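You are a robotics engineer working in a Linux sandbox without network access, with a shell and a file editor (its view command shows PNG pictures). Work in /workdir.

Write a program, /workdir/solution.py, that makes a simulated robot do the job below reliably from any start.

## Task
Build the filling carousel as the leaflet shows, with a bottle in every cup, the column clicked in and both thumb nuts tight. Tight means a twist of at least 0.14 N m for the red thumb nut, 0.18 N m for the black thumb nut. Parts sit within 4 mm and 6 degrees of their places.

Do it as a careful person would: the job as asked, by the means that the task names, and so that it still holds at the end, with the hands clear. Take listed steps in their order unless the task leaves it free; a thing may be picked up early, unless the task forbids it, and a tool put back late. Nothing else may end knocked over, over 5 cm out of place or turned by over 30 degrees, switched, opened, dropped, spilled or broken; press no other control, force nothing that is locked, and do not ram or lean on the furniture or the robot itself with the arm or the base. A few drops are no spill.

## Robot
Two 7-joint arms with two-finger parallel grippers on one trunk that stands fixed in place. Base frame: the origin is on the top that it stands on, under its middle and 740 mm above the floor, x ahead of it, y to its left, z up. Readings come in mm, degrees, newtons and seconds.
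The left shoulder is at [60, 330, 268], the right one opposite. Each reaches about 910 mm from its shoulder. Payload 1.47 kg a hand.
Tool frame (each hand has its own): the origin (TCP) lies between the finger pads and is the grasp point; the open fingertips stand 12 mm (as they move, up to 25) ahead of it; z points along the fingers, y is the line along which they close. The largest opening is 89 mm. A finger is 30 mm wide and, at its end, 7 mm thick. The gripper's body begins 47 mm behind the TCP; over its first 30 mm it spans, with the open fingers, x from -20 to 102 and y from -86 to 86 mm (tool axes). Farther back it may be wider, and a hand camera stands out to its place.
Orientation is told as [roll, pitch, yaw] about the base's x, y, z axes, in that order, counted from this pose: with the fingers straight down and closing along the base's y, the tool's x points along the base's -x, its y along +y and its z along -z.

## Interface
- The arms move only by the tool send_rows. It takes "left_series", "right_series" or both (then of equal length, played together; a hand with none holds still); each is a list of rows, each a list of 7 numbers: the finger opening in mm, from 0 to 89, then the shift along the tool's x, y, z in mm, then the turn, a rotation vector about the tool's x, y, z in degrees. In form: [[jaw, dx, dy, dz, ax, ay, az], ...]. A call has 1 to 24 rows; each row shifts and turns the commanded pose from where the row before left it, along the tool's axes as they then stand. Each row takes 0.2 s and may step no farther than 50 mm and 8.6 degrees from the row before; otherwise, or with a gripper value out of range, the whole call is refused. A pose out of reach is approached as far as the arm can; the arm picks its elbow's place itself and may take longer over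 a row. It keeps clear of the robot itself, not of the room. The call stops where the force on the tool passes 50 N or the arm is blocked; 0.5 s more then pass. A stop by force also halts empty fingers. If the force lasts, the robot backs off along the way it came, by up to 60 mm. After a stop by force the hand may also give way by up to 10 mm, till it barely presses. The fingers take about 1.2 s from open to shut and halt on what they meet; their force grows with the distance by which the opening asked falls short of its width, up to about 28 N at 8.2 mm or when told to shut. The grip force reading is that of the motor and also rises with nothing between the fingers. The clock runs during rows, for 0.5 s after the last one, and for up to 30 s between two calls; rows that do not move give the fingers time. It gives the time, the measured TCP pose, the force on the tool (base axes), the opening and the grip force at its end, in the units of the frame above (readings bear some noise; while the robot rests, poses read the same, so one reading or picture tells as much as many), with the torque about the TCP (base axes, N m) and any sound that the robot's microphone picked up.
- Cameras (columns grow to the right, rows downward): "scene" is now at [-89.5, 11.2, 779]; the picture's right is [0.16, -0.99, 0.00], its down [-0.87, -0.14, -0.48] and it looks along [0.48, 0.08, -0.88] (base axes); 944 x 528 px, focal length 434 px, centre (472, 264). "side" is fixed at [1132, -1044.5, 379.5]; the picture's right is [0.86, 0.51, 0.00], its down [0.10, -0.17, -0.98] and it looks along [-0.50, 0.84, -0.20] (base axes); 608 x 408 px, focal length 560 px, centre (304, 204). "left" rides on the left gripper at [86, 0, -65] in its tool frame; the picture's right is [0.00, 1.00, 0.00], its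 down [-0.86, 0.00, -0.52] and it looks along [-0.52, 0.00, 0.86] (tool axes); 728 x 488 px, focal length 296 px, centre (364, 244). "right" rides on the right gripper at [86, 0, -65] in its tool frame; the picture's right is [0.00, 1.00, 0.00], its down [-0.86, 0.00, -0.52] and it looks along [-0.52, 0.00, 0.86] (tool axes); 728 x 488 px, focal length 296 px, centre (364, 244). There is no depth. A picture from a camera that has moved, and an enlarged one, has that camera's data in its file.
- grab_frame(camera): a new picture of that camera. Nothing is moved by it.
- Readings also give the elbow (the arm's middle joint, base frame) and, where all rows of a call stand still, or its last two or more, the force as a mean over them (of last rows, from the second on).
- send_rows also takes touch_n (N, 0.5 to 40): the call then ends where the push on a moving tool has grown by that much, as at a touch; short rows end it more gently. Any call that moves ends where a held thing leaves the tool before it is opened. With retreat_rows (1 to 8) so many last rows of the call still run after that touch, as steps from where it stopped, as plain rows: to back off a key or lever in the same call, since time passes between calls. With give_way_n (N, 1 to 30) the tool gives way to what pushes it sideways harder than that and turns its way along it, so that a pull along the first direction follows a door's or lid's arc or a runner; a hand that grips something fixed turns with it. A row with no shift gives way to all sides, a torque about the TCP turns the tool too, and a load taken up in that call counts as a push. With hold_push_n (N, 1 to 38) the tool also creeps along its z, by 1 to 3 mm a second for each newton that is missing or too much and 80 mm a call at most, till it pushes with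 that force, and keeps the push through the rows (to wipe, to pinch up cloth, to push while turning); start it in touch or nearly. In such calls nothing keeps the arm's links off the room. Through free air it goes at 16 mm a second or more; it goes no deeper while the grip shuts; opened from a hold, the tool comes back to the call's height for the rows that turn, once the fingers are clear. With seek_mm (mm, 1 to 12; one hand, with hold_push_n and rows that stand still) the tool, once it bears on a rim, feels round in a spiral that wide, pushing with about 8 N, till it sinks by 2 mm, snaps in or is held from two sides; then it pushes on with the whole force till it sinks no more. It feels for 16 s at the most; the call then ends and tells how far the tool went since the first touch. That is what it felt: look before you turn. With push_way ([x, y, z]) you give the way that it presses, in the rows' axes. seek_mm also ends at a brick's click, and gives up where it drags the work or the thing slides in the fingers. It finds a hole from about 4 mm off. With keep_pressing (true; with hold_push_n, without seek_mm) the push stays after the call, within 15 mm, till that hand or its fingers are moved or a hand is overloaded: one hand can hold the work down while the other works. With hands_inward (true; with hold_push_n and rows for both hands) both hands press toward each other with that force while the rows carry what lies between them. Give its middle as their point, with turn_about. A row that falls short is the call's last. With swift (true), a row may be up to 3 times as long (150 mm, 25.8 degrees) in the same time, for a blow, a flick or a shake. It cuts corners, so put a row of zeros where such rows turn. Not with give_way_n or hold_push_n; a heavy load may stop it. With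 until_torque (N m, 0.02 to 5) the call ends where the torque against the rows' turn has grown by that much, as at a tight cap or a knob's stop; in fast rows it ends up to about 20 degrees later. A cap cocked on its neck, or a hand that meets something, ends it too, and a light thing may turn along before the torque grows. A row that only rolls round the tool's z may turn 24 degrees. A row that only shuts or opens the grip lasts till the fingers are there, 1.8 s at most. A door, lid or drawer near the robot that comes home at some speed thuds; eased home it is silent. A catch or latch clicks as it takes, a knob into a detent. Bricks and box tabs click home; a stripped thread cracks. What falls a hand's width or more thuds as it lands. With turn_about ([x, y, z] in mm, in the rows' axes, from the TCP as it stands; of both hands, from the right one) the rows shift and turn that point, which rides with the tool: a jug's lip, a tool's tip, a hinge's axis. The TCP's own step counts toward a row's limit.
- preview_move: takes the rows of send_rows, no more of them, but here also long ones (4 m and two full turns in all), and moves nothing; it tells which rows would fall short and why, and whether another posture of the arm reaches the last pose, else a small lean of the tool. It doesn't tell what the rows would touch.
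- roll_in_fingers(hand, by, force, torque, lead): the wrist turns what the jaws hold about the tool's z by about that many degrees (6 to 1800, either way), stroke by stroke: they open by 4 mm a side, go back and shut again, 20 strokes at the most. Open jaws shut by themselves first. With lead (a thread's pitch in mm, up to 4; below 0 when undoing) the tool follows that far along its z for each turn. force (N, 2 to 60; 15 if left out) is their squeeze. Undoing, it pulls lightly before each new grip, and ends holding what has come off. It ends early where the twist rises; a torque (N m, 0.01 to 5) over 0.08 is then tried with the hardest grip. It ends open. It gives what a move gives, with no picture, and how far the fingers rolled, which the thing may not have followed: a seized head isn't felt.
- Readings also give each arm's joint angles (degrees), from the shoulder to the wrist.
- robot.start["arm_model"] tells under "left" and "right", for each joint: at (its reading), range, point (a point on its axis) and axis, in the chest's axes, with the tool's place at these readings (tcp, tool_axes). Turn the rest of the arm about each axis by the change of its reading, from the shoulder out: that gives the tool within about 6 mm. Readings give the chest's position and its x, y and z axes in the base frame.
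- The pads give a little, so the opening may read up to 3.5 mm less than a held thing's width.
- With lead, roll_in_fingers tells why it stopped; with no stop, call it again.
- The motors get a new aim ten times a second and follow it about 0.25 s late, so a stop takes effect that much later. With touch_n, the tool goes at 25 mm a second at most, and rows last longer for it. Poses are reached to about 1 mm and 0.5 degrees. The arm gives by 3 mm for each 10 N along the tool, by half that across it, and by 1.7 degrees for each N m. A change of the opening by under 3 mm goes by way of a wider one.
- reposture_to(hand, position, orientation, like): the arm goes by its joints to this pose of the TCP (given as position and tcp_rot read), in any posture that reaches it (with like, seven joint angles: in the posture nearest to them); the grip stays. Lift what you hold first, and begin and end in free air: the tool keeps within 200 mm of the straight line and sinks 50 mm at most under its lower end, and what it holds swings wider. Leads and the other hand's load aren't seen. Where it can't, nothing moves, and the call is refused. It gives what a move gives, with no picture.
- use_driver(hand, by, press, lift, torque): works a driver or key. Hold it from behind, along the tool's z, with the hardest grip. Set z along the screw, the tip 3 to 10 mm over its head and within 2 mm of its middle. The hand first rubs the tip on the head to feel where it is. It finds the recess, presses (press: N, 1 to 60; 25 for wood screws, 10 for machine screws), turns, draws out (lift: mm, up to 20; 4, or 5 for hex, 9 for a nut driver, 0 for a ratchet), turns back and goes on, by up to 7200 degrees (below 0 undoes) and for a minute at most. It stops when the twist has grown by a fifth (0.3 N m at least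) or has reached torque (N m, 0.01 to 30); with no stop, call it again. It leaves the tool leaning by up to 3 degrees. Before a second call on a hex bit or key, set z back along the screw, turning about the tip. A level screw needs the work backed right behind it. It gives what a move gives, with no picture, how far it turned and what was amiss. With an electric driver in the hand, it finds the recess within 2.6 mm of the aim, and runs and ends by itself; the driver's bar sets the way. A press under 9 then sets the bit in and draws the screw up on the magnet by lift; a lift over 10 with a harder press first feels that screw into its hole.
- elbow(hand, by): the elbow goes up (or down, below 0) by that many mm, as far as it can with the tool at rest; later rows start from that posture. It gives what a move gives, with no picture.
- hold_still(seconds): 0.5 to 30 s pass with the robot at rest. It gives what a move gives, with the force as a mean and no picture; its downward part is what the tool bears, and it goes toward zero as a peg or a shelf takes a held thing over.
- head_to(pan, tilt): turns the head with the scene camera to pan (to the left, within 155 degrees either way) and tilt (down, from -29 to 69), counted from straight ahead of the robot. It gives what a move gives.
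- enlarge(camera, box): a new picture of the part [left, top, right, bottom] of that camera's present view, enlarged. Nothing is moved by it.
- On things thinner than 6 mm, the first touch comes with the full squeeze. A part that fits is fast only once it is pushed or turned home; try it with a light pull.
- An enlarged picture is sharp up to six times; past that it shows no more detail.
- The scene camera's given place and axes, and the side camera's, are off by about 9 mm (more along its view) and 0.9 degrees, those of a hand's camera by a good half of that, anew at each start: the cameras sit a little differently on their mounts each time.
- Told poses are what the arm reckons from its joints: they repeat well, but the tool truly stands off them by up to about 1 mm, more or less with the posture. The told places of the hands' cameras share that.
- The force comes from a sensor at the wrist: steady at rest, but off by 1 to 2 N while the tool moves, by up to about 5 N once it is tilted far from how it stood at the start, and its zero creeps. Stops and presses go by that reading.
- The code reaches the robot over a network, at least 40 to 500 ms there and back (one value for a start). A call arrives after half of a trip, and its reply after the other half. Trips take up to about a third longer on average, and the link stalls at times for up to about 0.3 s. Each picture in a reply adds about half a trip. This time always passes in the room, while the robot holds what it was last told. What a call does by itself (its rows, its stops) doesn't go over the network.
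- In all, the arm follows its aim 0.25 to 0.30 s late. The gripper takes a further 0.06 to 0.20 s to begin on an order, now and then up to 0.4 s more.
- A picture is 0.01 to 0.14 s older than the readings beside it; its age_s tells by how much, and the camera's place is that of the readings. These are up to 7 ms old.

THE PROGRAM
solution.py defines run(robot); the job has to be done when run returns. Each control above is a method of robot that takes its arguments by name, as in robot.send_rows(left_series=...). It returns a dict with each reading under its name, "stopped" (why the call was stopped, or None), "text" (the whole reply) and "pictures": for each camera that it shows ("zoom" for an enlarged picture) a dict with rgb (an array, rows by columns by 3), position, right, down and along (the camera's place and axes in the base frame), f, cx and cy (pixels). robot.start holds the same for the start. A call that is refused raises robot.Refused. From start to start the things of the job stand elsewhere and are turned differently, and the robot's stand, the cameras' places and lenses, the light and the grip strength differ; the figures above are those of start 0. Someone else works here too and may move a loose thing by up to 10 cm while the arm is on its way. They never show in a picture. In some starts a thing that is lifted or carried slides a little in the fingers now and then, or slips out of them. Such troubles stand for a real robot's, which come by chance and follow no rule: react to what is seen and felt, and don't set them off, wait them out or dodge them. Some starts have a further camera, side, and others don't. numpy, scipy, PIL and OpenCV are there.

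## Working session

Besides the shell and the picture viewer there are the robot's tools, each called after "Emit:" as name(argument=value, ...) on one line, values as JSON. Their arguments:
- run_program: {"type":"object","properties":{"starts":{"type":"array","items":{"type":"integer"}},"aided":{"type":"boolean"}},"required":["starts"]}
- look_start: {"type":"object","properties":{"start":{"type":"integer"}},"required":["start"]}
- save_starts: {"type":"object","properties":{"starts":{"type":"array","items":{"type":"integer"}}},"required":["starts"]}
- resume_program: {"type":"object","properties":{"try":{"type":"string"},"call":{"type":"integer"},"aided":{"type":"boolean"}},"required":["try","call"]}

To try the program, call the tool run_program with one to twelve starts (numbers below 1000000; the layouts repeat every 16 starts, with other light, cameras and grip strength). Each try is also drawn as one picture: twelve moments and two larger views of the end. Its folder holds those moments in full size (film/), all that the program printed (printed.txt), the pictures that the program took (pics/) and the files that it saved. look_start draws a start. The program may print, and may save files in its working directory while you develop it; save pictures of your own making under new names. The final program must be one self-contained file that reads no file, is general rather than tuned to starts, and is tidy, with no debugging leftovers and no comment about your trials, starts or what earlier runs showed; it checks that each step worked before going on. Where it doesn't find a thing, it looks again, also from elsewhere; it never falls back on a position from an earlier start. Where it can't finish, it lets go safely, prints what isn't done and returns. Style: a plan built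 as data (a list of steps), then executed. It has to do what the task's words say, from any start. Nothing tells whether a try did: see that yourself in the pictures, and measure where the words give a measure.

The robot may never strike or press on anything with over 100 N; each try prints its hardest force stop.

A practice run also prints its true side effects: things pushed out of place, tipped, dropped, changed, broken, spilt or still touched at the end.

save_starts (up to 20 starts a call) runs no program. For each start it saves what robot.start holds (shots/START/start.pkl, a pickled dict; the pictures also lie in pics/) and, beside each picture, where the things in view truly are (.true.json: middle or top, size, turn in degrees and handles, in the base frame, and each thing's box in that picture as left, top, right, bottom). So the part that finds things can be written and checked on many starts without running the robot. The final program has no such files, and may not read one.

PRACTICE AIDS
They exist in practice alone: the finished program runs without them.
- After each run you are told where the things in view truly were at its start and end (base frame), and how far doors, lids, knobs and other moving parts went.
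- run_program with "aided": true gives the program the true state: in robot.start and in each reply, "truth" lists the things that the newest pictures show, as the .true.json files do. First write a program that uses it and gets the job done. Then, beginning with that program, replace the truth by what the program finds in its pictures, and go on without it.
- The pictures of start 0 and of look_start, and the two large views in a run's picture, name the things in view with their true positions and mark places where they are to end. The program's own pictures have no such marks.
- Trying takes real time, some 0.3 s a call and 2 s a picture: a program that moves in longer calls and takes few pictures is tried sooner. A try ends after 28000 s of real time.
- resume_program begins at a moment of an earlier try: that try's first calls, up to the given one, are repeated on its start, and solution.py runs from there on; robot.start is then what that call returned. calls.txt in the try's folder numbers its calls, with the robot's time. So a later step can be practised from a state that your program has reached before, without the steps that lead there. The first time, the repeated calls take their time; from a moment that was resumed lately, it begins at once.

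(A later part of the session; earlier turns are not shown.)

```bash
cd /workdir && cat src/f_hand.py
```

```text
# ---------------------------------------------------------------- moving a hand

WIDE = 89.0
TRAVEL_ROOM = 12.0
LINK_ROOM = 6.0
CAMERA = pose((86, 0, -65), np.array([[0, 1, 0], [-0.8566, 0, -0.516], [-0.516, 0, 0.8566]]).T)


def upright(x, y, z, yaw):
    return tool_pose((x, y, z), (0, 0, yaw))


def by_a_post(T):
    return apart(placed(T, hand_balls(40)), ARM_POSTS) < 50


class Hand:
    def __init__(self, robot, side, scene):
        self.robot, self.side, self.scene = robot, side, scene
        self.sign = 1 if side == "left" else -1
        self.joints = Joints(robot.start, side)
        self.home = upright(400, 470 * self.sign, 300, 90 * self.sign)
        self.other = None
        self.camera = Camera(side)
        self.load = self.hold = self.grip = self.base = None
        self.tried, self.barred, self.heard = [], [], ""
        self.read(robot.start)
        self.aim, self.jaw = self.at, WIDE

    def read(self, reply):
        self.at = tool_pose(reply[self.side + "_position"], reply[self.side + "_tcp_rot"])
        self.q = np.array(reply[self.side + "_joint angles"], float)
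        self.width = float(reply[self.side + "_width"])
        self.force = np.array(reply[self.side + "_force"], float)
        self.moment = np.array(reply[self.side + "_moment"], float)
        self.heard += str(reply.get("heard") or "")
        return reply

    def ask(self, control, **arguments):
        try:
            return getattr(self.robot, control)(**arguments)
        except self.robot.Refused as refusal:
            raise Trouble(f"{control} was refused ({refusal})")

    def call(self, control, **arguments):
        """Runs a control that takes this hand by name and may leave it anywhere."""
        reply = self.read(self.ask(control, hand=self.side, **arguments))
        self.aim = self.at
        return reply

    def series(self, poses):
        """The rows that take the hand from its aim through these poses."""
        rows = [[self.jaw, *difference(A, B).round(4).tolist()] for A, B in zip([self.aim, *poses], poses)]
        return {self.side + "_series": rows}

    def send(self, poses, **options):
        return self.read(self.ask("send_rows", **self.series(poses), **options))

    def check_reach(self, *goals):
        if "fall short" in self.ask("preview_move", **self.series(goals))["text"]:
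            raise Trouble(f"the {self.side} arm would fall short")

    def may_take(self, T, opening):
        """Whether the robot lets its gripper, with this opening, come as near to its posts as this pose is."""
        if not by_a_post(T):
            return True
        if self.jaw != opening:
            self.open(opening)
        return "no clear posture" not in self.ask("preview_move", **self.series([T]))["text"]

    def move(self, *goals, step=45.0, swing=8.4, **options):
        """Goes along straight lines through the goals; gives the last reply."""
        poses, last = [], self.aim
        for goal in goals:
            poses += [last] * bool(poses) + chain(last, [goal], step, swing)
            last = goal
        for first in range(0, len(poses), 24):
            part = poses[first:first + 24]
            reply = self.send(part, **options)
            off = difference(part[-1], self.at)
            strayed = np.linalg.norm(off[:3]) > 2.5 or np.linalg.norm(off[3:]) > 1.5
            self.aim = self.at if strayed or reply["stopped"] else nudge(part[-1], 0.25 * off)
            self.feel_load()
            if reply["stopped"]:
                break
        return reply

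    def feel_load(self):
        """Makes sure that the fingers still hold what they took."""
        if self.load and self.width < self.grip.width - self.grip.give - 4:
            thing, self.load = self.load, None
            thing.pose = self.at @ self.hold
            raise Lost(f"the {thing.kind.name} slipped out of the fingers", thing)

    def go(self, *goals, **how):
        """A move that has to arrive."""
        reply = self.move(*goals, **how)
        if not reply["stopped"] and 2.5 < gap(self.at, goals[-1]) < 15:
            reply = self.move(goals[-1], **how)
        if reply["stopped"] or gap(self.at, goals[-1]) > 4:
            raise Trouble(f"the {self.side} hand did not get there ({reply['stopped'] or 'out of reach'})")

    def open(self, opening):
        self.jaw = float(np.clip(opening, 0, WIDE))
        return self.send([self.aim])

    def clear_view(self):
        if not self.load and self.jaw < WIDE:
            self.open(WIDE)

    def look(self, box=None):
        """A picture from this hand, or of the part of its view that the box holds."""
        if self.load:
            self.load.pose = self.at @ self.hold
        reply = self.ask("enlarge", camera=self.side, box=box) if box else self.ask("grab_frame", camera=self.side)
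        links = link_balls(*self.joints.forward(self.q)[1:])[:3]
        blockers = np.vstack([placed(self.at, finger_balls(self.width)), *links, self.other.body(), HEAD_POST])
        return View(reply["pictures"]["zoom" if box else self.side], self.camera, blockers)

    def box_round(self, at, radius):
        """The part of the picture that holds a ball, or None where that is nearly all of it."""
        whole = self.robot.start["pictures"][self.side]
        size = np.array(whole["rgb"].shape[1::-1])
        x, y, z = apply(inverse(nudge(self.at @ CAMERA, self.camera.mount)), at)
        if z < 1.2 * radius:
            return None
        half = size / size[1] * max(whole["f"] * radius * (x * x + y * y + z * z) / z ** 3, size[1] / 8)
        if half[1] > 0.42 * size[1]:
            return None
        middle = np.clip(np.array([x, y]) / z * whole["f"] + (whole["cx"], whole["cy"]), half, size - half)
        return [int(round(v)) for v in (*(middle - half), *(middle + half))]

    # ---- room

    def body(self):
        T, points, axes = self.joints.forward(self.q)
        return np.vstack([*link_balls(points, axes), placed(T, hand_balls(round(self.width))[::4])])

    def tool_balls(self, opening=None, load=None, hold=None):
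        """The hand, with what it holds or is to hold, in the tool's frame."""
        load, hold = (self.load, self.hold) if load is None else (load, hold)
        rows = hand_balls(round(max(self.width, self.jaw) if opening is None else opening))
        if load is None:
            return rows
        skin = apply(hold, load.kind.shape.skin)
        return np.vstack([rows, np.c_[skin, np.zeros(len(skin))]])

    def link_room(self, postures, tool):
        """The room of the links among the things, and of the arm to itself and to the other arm."""
        fixed = np.vstack([self.other.body(), HEAD_POST])
        coarse = np.vstack([tool[tool[:, 3] > 10], tool[tool[:, 3] <= 10][::8]])
        room, moving = 40.0, []
        for q in postures:
            T, points, axes = self.joints.forward(q)
            post, upper, fore, wrist = link_balls(points, axes)
            hand = placed(T, coarse)
            moving += [upper, fore, wrist]
            room = min(room, apart(np.vstack([upper, fore, wrist, hand]), fixed) - 15,
                       apart(np.vstack([fore, wrist, hand]), post) - 6, apart(np.vstack([wrist, hand]), upper), apart(hand, fore))
        return min(room, float(self.scene.room(np.vstack(moving)).min()) - 6)

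    def tool_room(self, poses, tool, skip=()):
        """The least room of the hand at each of these poses."""
        rows = np.vstack([placed(T, tool) for T in poses])
        return self.scene.room(rows, (self.load, *skip)).reshape(len(poses), -1).min(1)

    def passes(self, poses, postures, tool, skip=()):
        """Whether a way is free; near its ends it may be as tight as the ends themselves."""
        rooms = self.tool_room(poses, tool, skip)
        places = np.array([T[:3, 3] for T in poses])
        need = np.full(len(poses), TRAVEL_ROOM)
        for end in (0, -1):
            need = np.minimum(need, rooms[end] - 1.5 + 0.1 * np.linalg.norm(places - places[end], axis=1))
        ends = self.link_room(postures[:1], tool)
        return (rooms >= need).all() and self.link_room(postures[::2] + postures[-1:], tool) >= min(LINK_ROOM, ends - 2)

    # ---- ways

    def line(self, q, goals, tool, skip=()):
        """The posture at the end of straight lines through the goals, or None where they are not free."""
        start = self.joints.forward(q)[0]
        poses = chain(start, goals, 18, 8)
        postures = self.joints.trace(q, poses)
        if postures and self.passes([start, *poses], [q, *postures], tool, skip):
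            return postures[-1]
        return None

    def arches(self, start, goal):
        """Ways over the things between two poses, lowest first, turning either way round."""
        whole = rotation_vector(goal[:3, :3] @ start[:3, :3].T)
        spins = [0] if abs(whole[2]) < 30 else [0, -360 * np.sign(whole[2])]
        opening = np.array([400, 250 * self.sign, 0])
        lowest = max(start[2, 3], goal[2, 3])
        for detour in (False, True):
            for height in lowest + np.array([0, 30, 60, 100, 150]):
                A, B = raised(start, height - start[2, 3]), raised(goal, height - goal[2, 3])
                for spin in spins:
                    middles = [pose(between(A, B, s)[:3, 3], (turn(Z, spin * s) @ between(A, B, s))[:3, :3]) for s in (1 / 3, 2 / 3)]
                    if detour:
                        middles = [pose((T[:3, 3] + opening + height * Z) / 2, T[:3, :3]) for T in middles]
                    way = [start, *([] if detour else [A]), *(middles if spin or detour else []), B, goal]
                    yield [T for before, T in zip(way, way[1:]) if np.abs(T - before).max() > 0.01] or [goal]

    def arch(self, q, goal, tool, then=(), skip=()):
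        """The first free way of straight lines from q to the goal after which the arm can go on through then."""
        start = self.joints.forward(q)[0]
        for way in self.arches(start, goal):
            end = self.line(q, way, tool, skip)
            if end is not None and self.can_go_on(end, then, tool):
                return way
        return None

    def can_go_on(self, q, then, tool):
        postures = self.joints.trace(q, chain(self.joints.forward(q)[0], then, 40, 8)) if then else [q]
        return bool(postures) and self.link_room([q, *postures[1::2], postures[-1]], tool) >= LINK_ROOM

    def postures(self, goal, tool, then=()):
        """The postures at the goal from which the arm can go on through then, best first."""
        def cost(q):
            return (-min(self.link_room([q], tool), 25) - 0.5 * min(self.joints.slack(q), 30)
                    + 0.04 * np.abs(q - self.q).sum() + 0.04 * abs(q[2]))
        return (q for q in sorted(self.joints.postures(goal), key=cost) if self.can_go_on(q, then, tool))

    def stops(self, q):
        """Runs of postures that lead from q out into the open: upward, outward, or to an upright upper arm."""
        T = self.joints.forward(q)[0]
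        goals = [*(raised(T, max(height - T[2, 3], 30)) for height in (230, 330)), pose((400, 300 * self.sign, 320), T[:3, :3])]
        lifts = [v for v in (self.joints.solve(goal, q) for goal in goals) if v is not None and self.joints.slack(v) > 3]
        hub = q * (1, 0, 1, 0, 0, 0, 1) + (0, 0, 0, 100, 0, 80, 0)
        return [[], [hub], *[[v] for v in lifts], *[[v, hub] for v in lifts]]

    def swing_way(self, q, tool):
        """Postures through which the joints can turn from where they are to q."""
        @lru_cache(maxsize=None)
        def free(a, b):
            postures = list(np.linspace(a, b, int(np.abs(np.subtract(a, b)).max() / 4) + 2))
            return self.passes([self.joints.forward(q)[0] for q in postures], postures, tool)

        ways = [[self.q, *a, *b[::-1], q] for a, b in itertools.product(self.stops(self.q), self.stops(q))]
        ways.sort(key=lambda way: np.abs(np.diff(way, axis=0)).sum() + 30 * len(way))
        return next((way[1:] for way in ways if all(free(tuple(a), tuple(b)) for a, b in zip(way, way[1:]))), None)

    def travel(self, goal, then=(), posture=None):
        """Takes the hand to the goal through free air, in a posture from which it can go on through then."""
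        tool = self.tool_balls()
        near = gap(self.at, goal) < 150 and np.linalg.norm(difference(self.at, goal)[3:]) < 100
        way = self.arch(self.q, goal, tool, then) if self.load or (near and posture is None) else None
        if way:
            return self.go(*way, step=35 if self.load else 48)
        for q in itertools.chain([] if posture is None else [posture], self.postures(goal, tool, then)):
            way = self.swing_way(q, tool)
            if way:
                return self.swing(way, goal)
        way = self.arch(self.q, goal, tool, then)
        if not way:
            raise Trouble(f"the {self.side} hand has no free way")
        self.go(*way)

    def swing(self, way, goal):
        """Turns the joints through these postures, in pieces short enough to stay on the checked way."""
        pieces = [q for a, b in zip([self.q, *way], way)
                  for q in np.linspace(a, b, int(np.abs((b - a) * (1, 1, 1, 1, 0.7, 0.7, 0.4)).max() / 50) + 2)[1:]]
        for q in pieces:
            T = goal if q is pieces[-1] else self.joints.forward(q)[0]
            reply = self.call("reposture_to", position=T[:3, 3].tolist(), orientation=tool_rot(T).tolist(), like=q.tolist())
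            self.feel_load()
            if reply["stopped"] or gap(self.at, T) > 5:
                raise Trouble(f"the {self.side} arm did not get there ({reply['stopped'] or 'out of reach'})")
            self.aim = T

    def parked(self):
        return gap(self.at, self.home) < 20

    def park(self):
        if not self.parked():
            self.travel(self.home)
```

```bash
cd /workdir && cat src/g_find.py
```

```text
# ---------------------------------------------------------------- finding things

TABLE = np.array([(70, -620), (660, 620)])
# hue and its leeway in degrees, least and most saturation, most brightness as a share of the table's
COLOURS = {"red": (0, 12, 0.4, 1, 9), "orange": (22, 12, 0.4, 1, 9), "yellow": (48, 16, 0.3, 1, 9),
           "green": (130, 35, 0.25, 1, 9), "teal": (180, 20, 0.25, 1, 9), "blue": (220, 15, 0.35, 1, 9),
           "purple": (270, 25, 0.25, 1, 9), "cream": (45, 25, 0.08, 0.55, 9), "black": (0, 180, 0, 0.45, 0.5),
           "metal": (0, 180, 0, 0.3, 9), "glass": (0, 180, 0, 0.3, 9)}
COLOURLESS = ("metal", "glass")
CLEAR, SURE, LIKELY = 0.68, 0.55, 0.4


def calibrate(views):
    """Finds the base in views from several sides and, by it, how their camera sits; gives its pose, or None."""
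    camera, shape = views[0].camera, BASE.shape
    spots = grid((280, -250), (620, 250), 5)
    camera.white = np.median(np.vstack([lookup(view.smooth, view.project(spots[view.shows(spots)])) for view in views]), axis=0)
    for view in views:
        for _, T in search([view], shape, [turn(Z, yaw) for yaw in range(0, 180, 4)], spots, 1):
            T = fit(views, shape, T, (20, 20, 0, 0, 0, 5), reaches=(16, 10, 6, 3), mount=True)
            T = max((T, T @ turn(Z, 180)), key=lambda T: agreement(views, shape, T)[0])
            T = fit(views, shape, T, (20, 20, 0, 0, 0, 5), reaches=(4, 2, 1, 1), mount=True)
            if agreement(views, shape, T)[0] > SURE:
                return T
            camera.mount = np.zeros(6)
            for each in views:
                each.update()
    return None


def find_fixture(views, kind, low, high, hidden=None):
    """The pose of a large thing that stands on the table, about square to the robot, within these bounds."""
    found = search(views, kind.shape, [turn(Z, yaw) for yaw in np.arange(-12, 12.1, 1.5)], grid(low, high, 4), 3)
    poses = [fit(views, kind.shape, T, (15, 15, 0, 0, 0, 3), hidden, reaches=(8, 4, 2)) for _, T in found]
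    return max(poses, key=lambda T: agreement(views, kind.shape, T, hidden)[0], default=None)


def tinted(view, kind, points):
    """Which of the points the view shows in the kind's colour."""
    hue, leeway, least, most, brightest = COLOURS[kind.colour]
    hues, saturations, values = view.tints(view.project(points))
    return (np.abs(wrap(hues - hue)) <= leeway) & (saturations >= least) & (saturations <= most) & (values < brightest)


def colour_share(views, kind, T, hidden=None):
    """The share of the part's place in the views that has its colour."""
    points, right, count = apply(T, kind.shape.skin[::3]), 0, 0
    for view in views:
        seen = points[view.shows(points)]
        seen = seen[~hidden(seen, view.eye)] if hidden else seen
        if len(seen):
            right, count = right + tinted(view, kind, seen).sum(), count + len(seen)
    return right / max(count, 1)


def likeness(views, kind, T, hidden=None):
    """How much the views look like the part at this pose, and in how many whole views that place shows."""
    score, seen = agreement(views, kind.shape, T, hidden)
    return score * min(1.0, colour_share(views, kind, T, hidden) / (0.3 if kind is PIN else 0.5)), seen


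def promising(views, kind, spots):
    """Which spots have the kind's colour, or for colourless kinds edges, close by in the views that show them."""
    reach = min(0.45 * kind.shape.radius, 25) if kind.colour not in COLOURLESS else 9
    round_about = np.vstack([np.zeros(3), *[apply(turn(Z, a), reach * X) for a in range(0, 360, 60)]])
    votes, shown = np.zeros(len(spots)), np.zeros(len(spots))
    for view in views:
        seen = np.flatnonzero(view.shows(spots, margin=10))
        if len(seen):
            points = (spots[seen, None] + round_about).reshape(-1, 3)
            if kind.colour in COLOURLESS:
                hits = lookup(view.busy, view.project(points)) > 0.22
            else:
                hits = tinted(view, kind, points)
            votes[seen] += hits.reshape(len(seen), -1).sum(1) >= 2
            shown[seen] += 1
    return votes > (0.7 if kind.colour in COLOURLESS else 0.45) * shown


def settle(scene, views, kind, T, hidden=None, spread=(6, 6, 6, 8, 8, 8), reaches=(5, 3, 1.5, 0.8)):
    """The part's pose fitted to the views; a part that may well rest flat on a floor is taken to do so."""
    shape, spread = kind.shape, np.array(spread, float)
    T = fit(views, shape, T, spread, hidden, reaches)
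    up = kind.ups[(kind.ups @ T[2, :3]).argmax()]
    if angle(T[2, :3], up) > np.clip(400 / shape.radius, 2, 14):
        return T
    flat = T @ shift(*shape.middle) @ least_turn(up, T[2, :3]) @ shift(*-shape.middle)
    sinks = apply(flat, shape.skin)[:, 2].min() - np.array([scene.floor(apply(T, shape.middle)[None])[0, 2], *kind.props])
    free = agreement(views, shape, T, hidden)[0]
    for starts, upward in (([raised(flat, -sink) for sink in sinks if abs(sink) < 6], 0.05), ([flat], 1)):
        poses = [fit(views, shape, U, spread * (1, 1, upward, 0, 0, 1), hidden, reaches[-3:]) for U in starts]
        scores = [agreement(views, shape, U, hidden)[0] for U in poses]
        if max(scores, default=-1) > free - 0.07:
            return poses[np.argmax(scores)]
    return T


def overlaps(scene, kind, T):
    """Whether a part at this pose would share room with a known thing, or hang in the air."""
    room = scene.point_room(apply(T, kind.shape.skin))
    twin = any(np.linalg.norm(other.middle - apply(T, kind.shape.middle)) < 14 for other in scene.things if other.kind in PARTS)
    return twin or (room < -2).mean() > 0.1 or room.min() > 5


def colour_spots(scene, views, kind, spots):
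    """The middle of the free place, at any height over the spots, that the most views show in the kind's colour."""
    points = np.vstack([spots[::2] + z * Z for z in range(3, 200, 5)])
    votes = np.sum([view.shows(points) & tinted(view, kind, points) for view in views], axis=0)
    points, votes = points[votes > 2], votes[votes > 2]
    free = scene.point_room(points) > 2 if len(points) else np.zeros(0, bool)
    if not free.any():
        return []
    points = points[free][np.argsort(-votes[free])[:int(kind.shape.radius ** 2 / 12)]]
    near = cdist(points, points) < kind.shape.radius
    return [points[near[near.sum(1).argmax()]].mean(0)]


def unexplained(scene, view, points):
    """Round each point, how dense the clear edges are that belong to no known thing."""
    scale = min(float(view.scale(points.mean(0))), 3)
    free = (view.depths.repeat(4, 0).repeat(4, 1)[:view.size[1], :view.size[0]] == view.depths.max()).astype(np.uint8)
    for thing in scene.things:
        _, pixels, normals, _ = seen_edges(view, thing.kind.shape, thing.pose)
        along = normals[:, ::-1] * (1, -1) * thing.kind.shape.step * scale
        cv2.polylines(free, np.stack([pixels - along, pixels + along], 1).round().astype(np.int32), False, 0, int(3 + 3 * scale))
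    density = cv2.GaussianBlur((np.abs(view.field) > 0.85) * free.astype(np.float32), (0, 0), 12 * scale)
    return lookup(density, view.project(points)) * np.sqrt(scale)


def outline_spots(scene, views, kind, spots):
    """The free places over the spots where unexplained edges look most like a colourless part."""
    points = np.vstack([spots[k % 2::2] + z * Z for k, z in enumerate(range(8, 100, 4))])
    points = points[np.abs(scene.point_room(points) - 22) < 17]
    shown = np.array([view.shows(points) for view in views])
    logs = np.log([unexplained(scene, view, points) + 0.02 for view in views])
    odd = np.exp((logs * shown).sum(0) / (shown.sum(0) + 1e-6)) * (shown.sum(0) > 2)
    some = np.argsort(-odd)[:3000]
    scores = tally(views, kind.shape, kind.attitudes[::len(kind.attitudes) // 300], points[some]).max(0) * np.sqrt(odd[some])
    return list(points[some][peaks(scores, points[some], 5)])


def any_attitude(scene, views, kind, middle):
    """The best poses, as (score, pose), of a part near this middle that may lean on anything or lie on anything."""
    shape, stances, hidden = kind.shape, kind.attitudes, scene.hider()
    steps = np.arange(-3, 4) * min(shape.radius, 55) / 12
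    spots = middle + np.array(list(itertools.product(steps, repeat=3)))
    near = best_views(views, spots[::7])
    scores = tally(near, shape, stances, spots, scale=45 / shape.radius)
    top, found = scores.max(1), []
    facing = stances[:, :3, :3] if kind.symmetry else stances[:, :3, [2, 2, 2]]
    while len(found) < 10 and top.max() > 0:
        best = top.argmax()
        top[np.einsum("nij,ij->n", facing, facing[best]) > 2.85] = 0
        T = fit(near, shape, shift(*spots[scores[best].argmax()]) @ stances[best], (6, 6, 6, 12, 12, 12), hidden, (8, 5, 3))
        T = settle(scene, near, kind, T, hidden)
        found.append((likeness(near, kind, T, hidden)[0], T))
    return found


def at_rest(scene, views, kind, spots, count):
    """The poses, as (score, pose), in which the views show parts of this kind lying flat at the spots."""
    hidden, found = scene.hider(), []
    for rest in kind.rests():
        lying = abs(rest[2, 2]) < 0.99
        period = 360 if lying else 360 / kind.symmetry if kind.symmetry else 1
        stances = [turn(Z, yaw) @ rest for yaw in np.arange(0, period, np.clip(260 / kind.shape.radius, 4, 15))]
        for floor in [*[spots + prop * Z for prop in kind.props], scene.floor(spots)]:
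            sure = [T for score, T in found if score > SURE]
            if sum(all(gap(T, U) > 20 for U in sure[:k]) for k, T in enumerate(sure)) >= count:
                return found
            middles = floor + apply(rest, kind.shape.middle)
            floor = floor[promising(views, kind, middles) & (scene.point_room(middles) > 1)]
            for rough, T in search(views, kind.shape, stances, floor, count + 3) if len(floor) else ():
                if rough > 0.1 and not any(np.linalg.norm(apply(T - U, kind.shape.middle)) < 25 and score > SURE for score, U in found):
                    near = best_views(views, apply(T, kind.shape.skin[::5]))
                    T = settle(scene, near, kind, T, hidden)
                    if not overlaps(scene, kind, T):
                        found.append((likeness(near, kind, T, hidden)[0], T))
    return found


def fallen(scene, views, kind, spots):
    """The poses, as (score, pose), in which the views show a part at the spots, however it may have fallen."""
    found = sorted(at_rest(scene, views, kind, spots, 1), key=lambda pair: -pair[0])
    if not found or found[0][0] < CLEAR:
        middles = [apply(T, kind.shape.middle) for score, T in found[:1] if score > 0.7 * LIKELY]
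        middles += (outline_spots if kind.colour in COLOURLESS else colour_spots)(scene, views, kind, spots)
        for k, middle in enumerate(middles):
            if all(np.linalg.norm(middle - other) > 7 for other in middles[:k]):
                found += [(score - 0.04, T) for score, T in any_attitude(scene, views, kind, middle)]
    return found


def enter(scene, kind, found, count):
    """Adds up to count parts to the scene, at the best of the poses that were found."""
    for score, T in sorted(found, key=lambda pair: -pair[0]):
        if count and score > LIKELY and not overlaps(scene, kind, T):
            scene.things.append(Thing(kind, T))
            count -= 1


# ---------------------------------------------------------------- looking round

# standpoints of the left hand as (x, y, z, yaw); the right hand's are their mirror images
SIDE_VIEWS = [(440, 330, 300, 0), (400, 280, 300, 90), (520, 380, 300, 180), (330, 400, 300, 180), (330, 450, 300, 270)]
BASE_VIEWS = [(440, 0, 190, 270), (440, 0, 240, 180), (440, 0, 190, 90), (440, 0, 240, 0)]
OTHER_VIEWS = [(520, 430, 260, 0), (540, 180, 260, 45), (380, 180, 300, 135), (400, 480, 280, 200), (320, 360, 260, 160),
               (560, 300, 260, 225), (420, 330, 260, 280), (460, 60, 280, 200)]
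UNSEEN = Kind("things not yet seen", Shape(block((600, 1200, 100), shift(400)), step=40))


def tour(hand, standpoints, far=False):
    """Views from those of the standpoints that the hand can reach; with far, also enlarged ones of the distance."""
    height, width = hand.robot.start["pictures"][hand.side]["rgb"].shape[:2]
    views = []
    hand.clear_view()
    for x, y, z, yaw in standpoints:
        with suppress(Trouble):
            hand.travel(upright(x, y * hand.sign, z, yaw * hand.sign))
            views.append(hand.look())
            if far:
                views.append(hand.look([int(0.206 * width), 0, int(0.794 * width), int(0.588 * height)]))
    return views


def views_round(hand, point, radius, distance, yaws=(0, 90, 180, 270)):
    """Views of a ball from those sides that the hand can reach."""
    views = []
    hand.clear_view()
    for yaw in yaws:
        T = upright(0, 0, 0, yaw * hand.sign)
        with suppress(Trouble):
            hand.travel(shift(*(point - apply(T @ CAMERA, distance * Z))) @ T)
            views.append(hand.look(hand.box_round(point, radius)))
    return views


def find_leaflet(robot):
    """The pose of the leaflet's stand, from the head's camera."""
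    stances, picture = [turn(Z, yaw) for yaw in np.arange(-6, 6.1, 1.5)], robot.start["pictures"]["scene"]
    for pan in (0, 15, -15):
        views = [View(picture, Camera("scene"))]
        for _, T in search(views, LEAFLET.shape, stances, grid((200, -170), (330, 170), 4), 1):
            T = fit(views, LEAFLET.shape, T, (20, 20, 0.5, 0.3, 0.3, 5), reaches=(10, 5, 3))
            if agreement(views, LEAFLET.shape, T)[0] > 0.5 * LIKELY:
                return T
        robot.head_to(pan=pan, tilt=62)
        picture = robot.grab_frame(camera="scene")["pictures"]["scene"]
    raise Trouble("the leaflet's stand was not found")


def refit_leaflet(scene, views, leeway):
    """Fits the leaflet's stand to the views, and tells their cameras what its sheet hides."""
    leaflet = scene.one(LEAFLET)
    leaflet.pose = fit(views, LEAFLET.shape, leaflet.pose, (leeway, leeway, 0, 0, 0, leeway / 5), reaches=(0.8 * leeway, 6, 3, 2))
    for view in views:
        view.camera.screen = placed(leaflet.pose, SHEET_BALLS)
        view.update()


def meet_base(hand):
    """Finds the base with this hand, and gives the views that it took."""
    views = []
    for aside in (0, 70, -70):
        views += tour(hand, [(x, y + aside, z, yaw) for x, y, z, yaw in BASE_VIEWS])
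        hand.base = calibrate(views) if views else None
        if hand.base is not None:
            return views
    raise Trouble("the base was not found")


def survey(scene, hands):
    """Looks over the table with both hands and enters all that stands there in the scene."""
    unseen = Thing(UNSEEN, np.eye(4))
    scene.things += [Thing(LEAFLET, find_leaflet(hands[0].robot)), unseen]
    for hand in hands:
        hand.go(raised(hand.at, max(300 - hand.at[2, 3], 5)))
    sides, views = [], []
    for hand in hands:
        hand.other.park()
        sides.append(tour(hand, SIDE_VIEWS, far=True))
        views += sides[-1] + meet_base(hand)
    for view in views:
        view.update()
    scene.things.remove(unseen)
    scene.things.append(Thing(BASE, hands[1].base, built=True))
    refit_leaflet(scene, views, 15)
    for kind, hand, side in zip(TRAYS, hands, sides):
        near, far = sorted((130 * hand.sign, 450 * hand.sign))
        scene.things.append(Thing(kind, find_fixture(side[::2], kind, (370, near), (500, far), scene.hider())))
    rack = apply(scene.one(TRAYS[1]).pose, grid((-140, -20), (-110, 20), 3))
    for kind, spots in [(COLUMN, rack), *((kind, grid(*TABLE, 3)) for kind in PARTS)]:
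        enter(scene, kind, at_rest(scene, views, kind, spots, scene.missing(kind)), scene.missing(kind))


def take_stock(scene, views, spots):
    """Brings the loose parts of the scene up to date with new views, and searches the spots for those that are missing."""
    refit_leaflet(scene, views, 8)
    for thing in scene.loose():
        near = best_views(views, apply(thing.pose, thing.kind.shape.skin[::5]), 4)
        hidden = scene.hider(thing)
        if agreement(near, thing.kind.shape, thing.pose, hidden)[1] > 1.2:
            T = settle(scene, near, thing.kind, thing.pose, hidden, spread=(4, 4, 3, 4, 4, 5))
            if likeness(near, thing.kind, T, hidden)[0] > 0.9 * LIKELY:
                thing.pose = T
            else:
                scene.things.remove(thing)
    for kind in PARTS:
        for _ in range(scene.missing(kind)):
            enter(scene, kind, fallen(scene, views, kind, spots), 1)


def look_round(scene, hands, point):
    """Looks from four sides at the part of the table round a point."""
    hand = hands[int(point[1] < 0)]
    hand.other.park()
    x, y = np.clip(point[:2], (330, -480), (560, 480))
    views = tour(hand, [(x, y * hand.sign, 270, yaw) for yaw in (0, 90, 180, 270)], far=True)
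    if point[0] < 260:
        views += views_round(hand, point, 130, 360, (150, 180, 210, 240))
    if views:
        take_stock(scene, views, grid(np.maximum(point[:2] - 150, TABLE[0]), np.minimum(point[:2] + 150, TABLE[1]), 3))


def look_everywhere(scene, hands):
    """Looks over the whole table again, from other standpoints than the first time."""
    views = []
    for hand in hands:
        hand.other.park()
        views += tour(hand, OTHER_VIEWS, far=True)
    take_stock(scene, views, grid(*TABLE, 3))


def find_base_again(scene, hand):
    """Looks for the base round where it stood, and moves all that is built on it along."""
    base = scene.one(BASE)
    hand.other.park()
    views = views_round(hand, base.middle, 250, 420)
    stances = [shift(*-base.pose[:3, 3]) @ base.pose @ turn(Z, yaw) for yaw in range(-45, 46, 3)]
    found = search(views, BASE.shape, stances, grid(base.pose[:2, 3] - 120, base.pose[:2, 3] + 120, 4), 4) if views else []
    poses = [fit(views, BASE.shape, T, (15, 15, 0, 0, 0, 4), reaches=(8, 4, 2, 1)) for _, T in found]
    T = max(poses, key=lambda T: agreement(views, BASE.shape, T)[0], default=None)
    if T is None or agreement(views, BASE.shape, T)[0] < 0.8 * LIKELY:
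        raise Lost("the base was not found again", base)
    hand.other.base = T @ inverse(hand.base) @ hand.other.base
    hand.base = T
    scene.move_base(T)
```

```bash
cd /workdir && cat src/h_grasp.py
```

```text
# ---------------------------------------------------------------- choosing a grasp

PAD_HALF, PAD_LENGTH = 13.0, 32.0
STEEPEST = 68.0
PLAY = 3.5


@dataclass(eq=False)
class Family:
    """Tool poses in a part's frame that differ only by a shift, each with a cost for how poorly it holds."""
    grip: Grip
    tools: np.ndarray
    costs: np.ndarray


@dataclass(eq=False)
class Grasp:
    """tool: the tool's pose in the part's frame. posture: that in which the arm comes up to the part."""
    grip: Grip
    tool: np.ndarray
    cost: float
    posture: np.ndarray


def placed_all(poses, rows):
    points = np.einsum("nij,kj->nki", poses[:, :3, :3], rows[:, :3]) + poses[:, None, :3, 3]
    return np.c_[points.reshape(-1, 3), np.tile(rows[:, 3], len(poses))]


@lru_cache(maxsize=None)
def family(kind, grip, azimuth, lean):
    """The ways to lay the pads on a grip from this direction without meeting the rest of the part."""
    length, tip = grip.high - grip.low, fingertip(grip.width)
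    frame = shift(grip.x) @ turn(Z, azimuth)
    facing = turn(Y, lean) @ pose(axes=DOWN) @ shift(z=-tip)
    heights = np.arange(grip.low - 12.5, grip.high + 13, 1.5 if length < 30 else 5)
    tools = np.array([frame @ shift(x, 0, z) @ facing for x in np.arange(-20, 21, 4) for z in heights])
    backs = np.linalg.inv(tools)
    line = placed_all(backs, np.c_[apply(frame, np.outer(np.linspace(grip.low, grip.high, 41), Z)), np.zeros(41)]).reshape(len(tools), 41, 4)
    held = (np.abs(line[..., 0]) < PAD_HALF) & (line[..., 2] < tip) & (line[..., 2] > tip - PAD_LENGTH)
    overlap, full = held.mean(1) * length, min(length, 22)
    centre = (line * held[..., None]).sum(1) / (held.sum(1)[:, None] + 1e-9)
    weight = np.linalg.norm(np.cross(backs[:, :3] @ np.r_[kind.shape.middle, 1] - centre[:, :3], backs[:, :3, 2]), axis=1)
    costs = (6 * np.maximum(1 - overlap / full, 0) + 0.1 * np.abs(centre[:, 0]) + 0.03 * weight + 0.03 * (tip - centre[:, 2])
             + 0.03 * np.abs(np.sin(np.radians(lean))) * np.linalg.norm(backs[:, :3] @ np.r_[kind.shape.middle, 1] - centre[:, :3], axis=1)
             + 2 * kind.grips.index(grip))
    keep = np.flatnonzero(overlap >= 0.45 * full)
    rows = placed_all(tools[keep], np.vstack([hand_balls(round(grip.width + 2 * k)) for k in (2, PLAY + 1)]))
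    room = (kind.shape.distance(rows[:, :3]) - rows[:, 3]).reshape(len(keep), -1).min(1) if len(keep) else np.zeros(0)
    costs[keep] += 2 * np.maximum(1.5 - room, 0)
    keep = keep[room > 0.5]
    return Family(grip, tools[keep], costs[keep])


def directions(kind, step):
    for grip in kind.grips:
        period = 360 / (kind.symmetry or 360)
        for azimuth in np.arange(0, period, 360 / (grip.sides or 24)):
            for lean in np.arange(-180, 180, step):
                yield grip, float(azimuth + grip.phase), float(lean)


def slant_cost(parts, tool):
    """For each pose of the part, a cost for how far from straight down the tool then points."""
    _, roll, down = -(parts @ tool)[:, 2, :3].T
    slant = np.degrees(np.arccos(np.clip(down, -1, 1)))
    return np.where((slant < STEEPEST) & (np.abs(roll) < 0.5), (slant / 20) ** 1.5 + 3 * np.abs(roll), np.inf)


def padded_hand(opening):
    """The hand with a margin round all but its fingers."""
    rows = hand_balls(round(opening))
    return rows + np.outer(rows[:, 3] > 8, (0, 0, 0, 3))


def crowding(scene, thing, parts, group):
    """For each pose of the part and each tool pose, a cost for how slanted the hand is and how little room it has."""
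    slants = slant_cost(parts, group.tools[0])
    rows = np.vstack([padded_hand(group.grip.width)[::3], padded_hand(group.grip.width + 2 * PLAY)])
    costs = np.full((len(parts), len(group.tools)), np.inf)
    for k in np.flatnonzero(np.isfinite(slants)):
        tools = parts[k] @ group.tools
        coarse = scene.room(placed_all(tools, BODY_BALLS), [thing]).reshape(len(tools), -1).min(1)
        some = np.flatnonzero(coarse > 3)
        if len(some):
            room = scene.room(placed_all(tools[some], rows), [thing]).reshape(len(some), -1).min(1)
            costs[k, some] = np.where(room > 0.6, slants[k] + 2.5 / np.maximum(room, 0.6) + 10 / coarse[some], np.inf)
    return costs


def stand_off(thing, T):
    """How far the tool has to go back from T for the fingertips to be well clear of the part."""
    return float(fingertip(20) - apply(inverse(T) @ thing.pose, thing.kind.shape.skin)[:, 2].min().clip(-20, 20) + 14)


def fetch_poses(thing, T):
    """From where the hand looks, from where it closes in, where it grips, and where it lifts the part to."""
    back = stand_off(thing, T)
    return [backed(T, back + 45), backed(T, back), T, backed(T, back + 45) if by_a_post(T) else raised(T, 40)]


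def set_poses(T, rise):
    """From where the hand lowers the part, where it lets go, and where it backs off to."""
    return [raised(T, rise + 25), T, backed(T, 60)]


def postures_for(hand, thing, grip, poses):
    """A few postures at the first of the poses from which the arm can go through the others."""
    tool = hand_balls(round(grip.width + 2 * PLAY))
    if hand.tool_room(chain(poses[0], poses[1:], 8, 8), tool, [thing]).min() > 0.5:
        yield from itertools.islice(hand.postures(poses[0], tool, poses[1:]), 3)


def fetch_posture(hand, thing, grip, T):
    """A posture that the arm can get into, and from which it can fetch the part at the tool pose T; or None."""
    opening = grip.width + 2 * PLAY
    for q in postures_for(hand, thing, grip, fetch_poses(thing, T)):
        if not hand.may_take(T, opening):
            break
        if hand.swing_way(q, hand_balls(round(opening))):
            return q
    return None


def can_set(hand, thing, grip, T, rise):
    return next(postures_for(hand, thing, grip, set_poses(T, rise)), None) is not None


def pose_costs(hand, thing, parts, group):
    """The crowding, and more where the hand has to turn far, has been before in this step, or has met something."""
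    tools = parts @ group.tools[len(group.tools) // 2]

    def times(poses):
        return sum((np.einsum("nij,ij->n", tools[:, :3, :3], T[:3, :3]) > 2.8)
                   & (np.linalg.norm(tools[:, :3, 3] - T[:3, 3], axis=1) < 60) for T in poses)

    costs = 0.3 * (1 - tools[:, :3, 0] @ hand.at[:3, 0]) + 2.5 * times(hand.tried)
    return crowding(hand.scene, thing, parts, group) + np.where(times(hand.barred) > 1, np.inf, costs)[:, None]


def choose_grasp(hand, thing, ends, rise, suits=lambda grip, tools: True, step=15.0):
    """The best grasp with which this hand can take the thing and lower it by rise into one of the ends, or None.

    suits tells of a grip and tool poses in the part's frame which of them will do. Ways of approach are tried step degrees apart.
    """
    kind, ends = thing.kind, np.reshape(ends, (-1, 4, 4))
    level = np.eye(4) if kind.symmetry else turn(Z, np.degrees(np.arctan2(thing.pose[2, 1], thing.pose[2, 0])))
    starts = np.array([thing.pose @ level @ T for T in kind.turns(step)])
    ranked = []
    for grip, azimuth, lean in directions(kind, step):
        tool = turn(Z, azimuth) @ turn(Y, lean) @ pose(axes=DOWN)
        least = slant_cost(starts, tool).min() + slant_cost(ends, tool).min(initial=np.inf) + 2 * kind.grips.index(grip)
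        if np.isfinite(least) and suits(grip, tool):
            ranked.append((least, (grip, azimuth, lean)))
    best = None
    for least, direction in sorted(ranked, key=lambda entry: entry[0]):
        if best and least + 3 >= best.cost:
            break
        group = family(kind, *direction)
        keep = np.broadcast_to(suits(group.grip, group.tools), group.costs.shape)
        if keep.any():
            best = best_of_family(hand, thing, Family(group.grip, group.tools[keep], group.costs[keep]), starts, ends, rise, best)
    return best


def best_of_family(hand, thing, group, starts, ends, rise, best):
    takes, leaves = pose_costs(hand, thing, starts, group), None
    posture = lru_cache(maxsize=None)(lambda i, k: fetch_posture(hand, thing, group.grip, starts[i] @ group.tools[k]))
    while True:
        total = group.costs + takes.min(0) + (0 if leaves is None else leaves.min(0))
        k = total.argmin()
        i = takes[:, k].argmin()
        if total[k] >= (best.cost if best else np.inf):
            return best
        if posture(i, k) is None:
            takes[i] = np.inf
        elif leaves is None:
            leaves = pose_costs(hand, thing, ends, group)
        elif can_set(hand, thing, group.grip, ends[leaves[:, k].argmin()] @ group.tools[k], rise):
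            return Grasp(group.grip, inverse(thing.pose) @ starts[i] @ group.tools[k], total[k], posture(i, k))
        else:
            leaves[leaves[:, k].argmin()] = np.inf


def choose_end(hand, ends, rise):
    """The one of the ends into which the hand can best lower what it holds, or None."""
    ends, tool = np.reshape(ends, (-1, 4, 4)), inverse(hand.hold)
    if not hand.load.kind.symmetry:
        ends = ends @ turn(Z, -np.degrees(np.arctan2(-tool[0, 1], tool[1, 1])))
    costs = pose_costs(hand, hand.load, ends, Family(hand.grip, tool[None], np.zeros(1)))[:, 0]
    for k in np.argsort(costs)[:np.isfinite(costs).sum()]:
        if can_set(hand, hand.load, hand.grip, ends[k] @ tool, rise):
            return ends[k]
    return None


def free_spots(hand, thing):
    """A few flat and open spots that are handy for this hand and near the thing."""
    scene, radius = hand.scene, thing.kind.shape.radius
    spots = scene.floor(grid((340, -480), (580, 480), 12))
    rings = [apply(turn(Z, a), reach * X) for a in range(0, 360, 30) for reach in (radius / 2, radius + 8)]
    flat = np.all([(np.abs(scene.floor(spots + ring)[:, 2] - spots[:, 2]) < 1) & (scene.point_room(spots + ring + 3 * Z, [thing]) > 2.5)
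                   for ring in rings], axis=0)
    room = np.min([scene.point_room(spots + ring + 45 * Z, [thing]) for ring in rings], axis=0)
    costs = 0.02 * np.linalg.norm(spots - thing.middle, axis=1) + 0.03 * np.linalg.norm(spots - (450, 230 * hand.sign, 0), axis=1) - room / 2
    costs[~flat | (spots[:, 2] > 5)] = np.inf
    for _ in range(2):
        if np.isfinite(costs.min()):
            best = spots[costs.argmin()]
            costs[np.linalg.norm(spots - best, axis=1) < 70] = np.inf
            yield best


def rest_ends(hand, thing, rest):
    """The poses in which a part can take this rest at a free spot."""
    spins = [T for T in thing.kind.turns()[::1 if thing.kind.symmetry else 12] if abs(rest[2, 2]) < 0.99 or T[0, 0] > 0.99]
    return [shift(*spot) @ turn(Z, yaw) @ rest @ spin for spot in free_spots(hand, thing) for yaw in range(0, 360, 30) for spin in spins]
```

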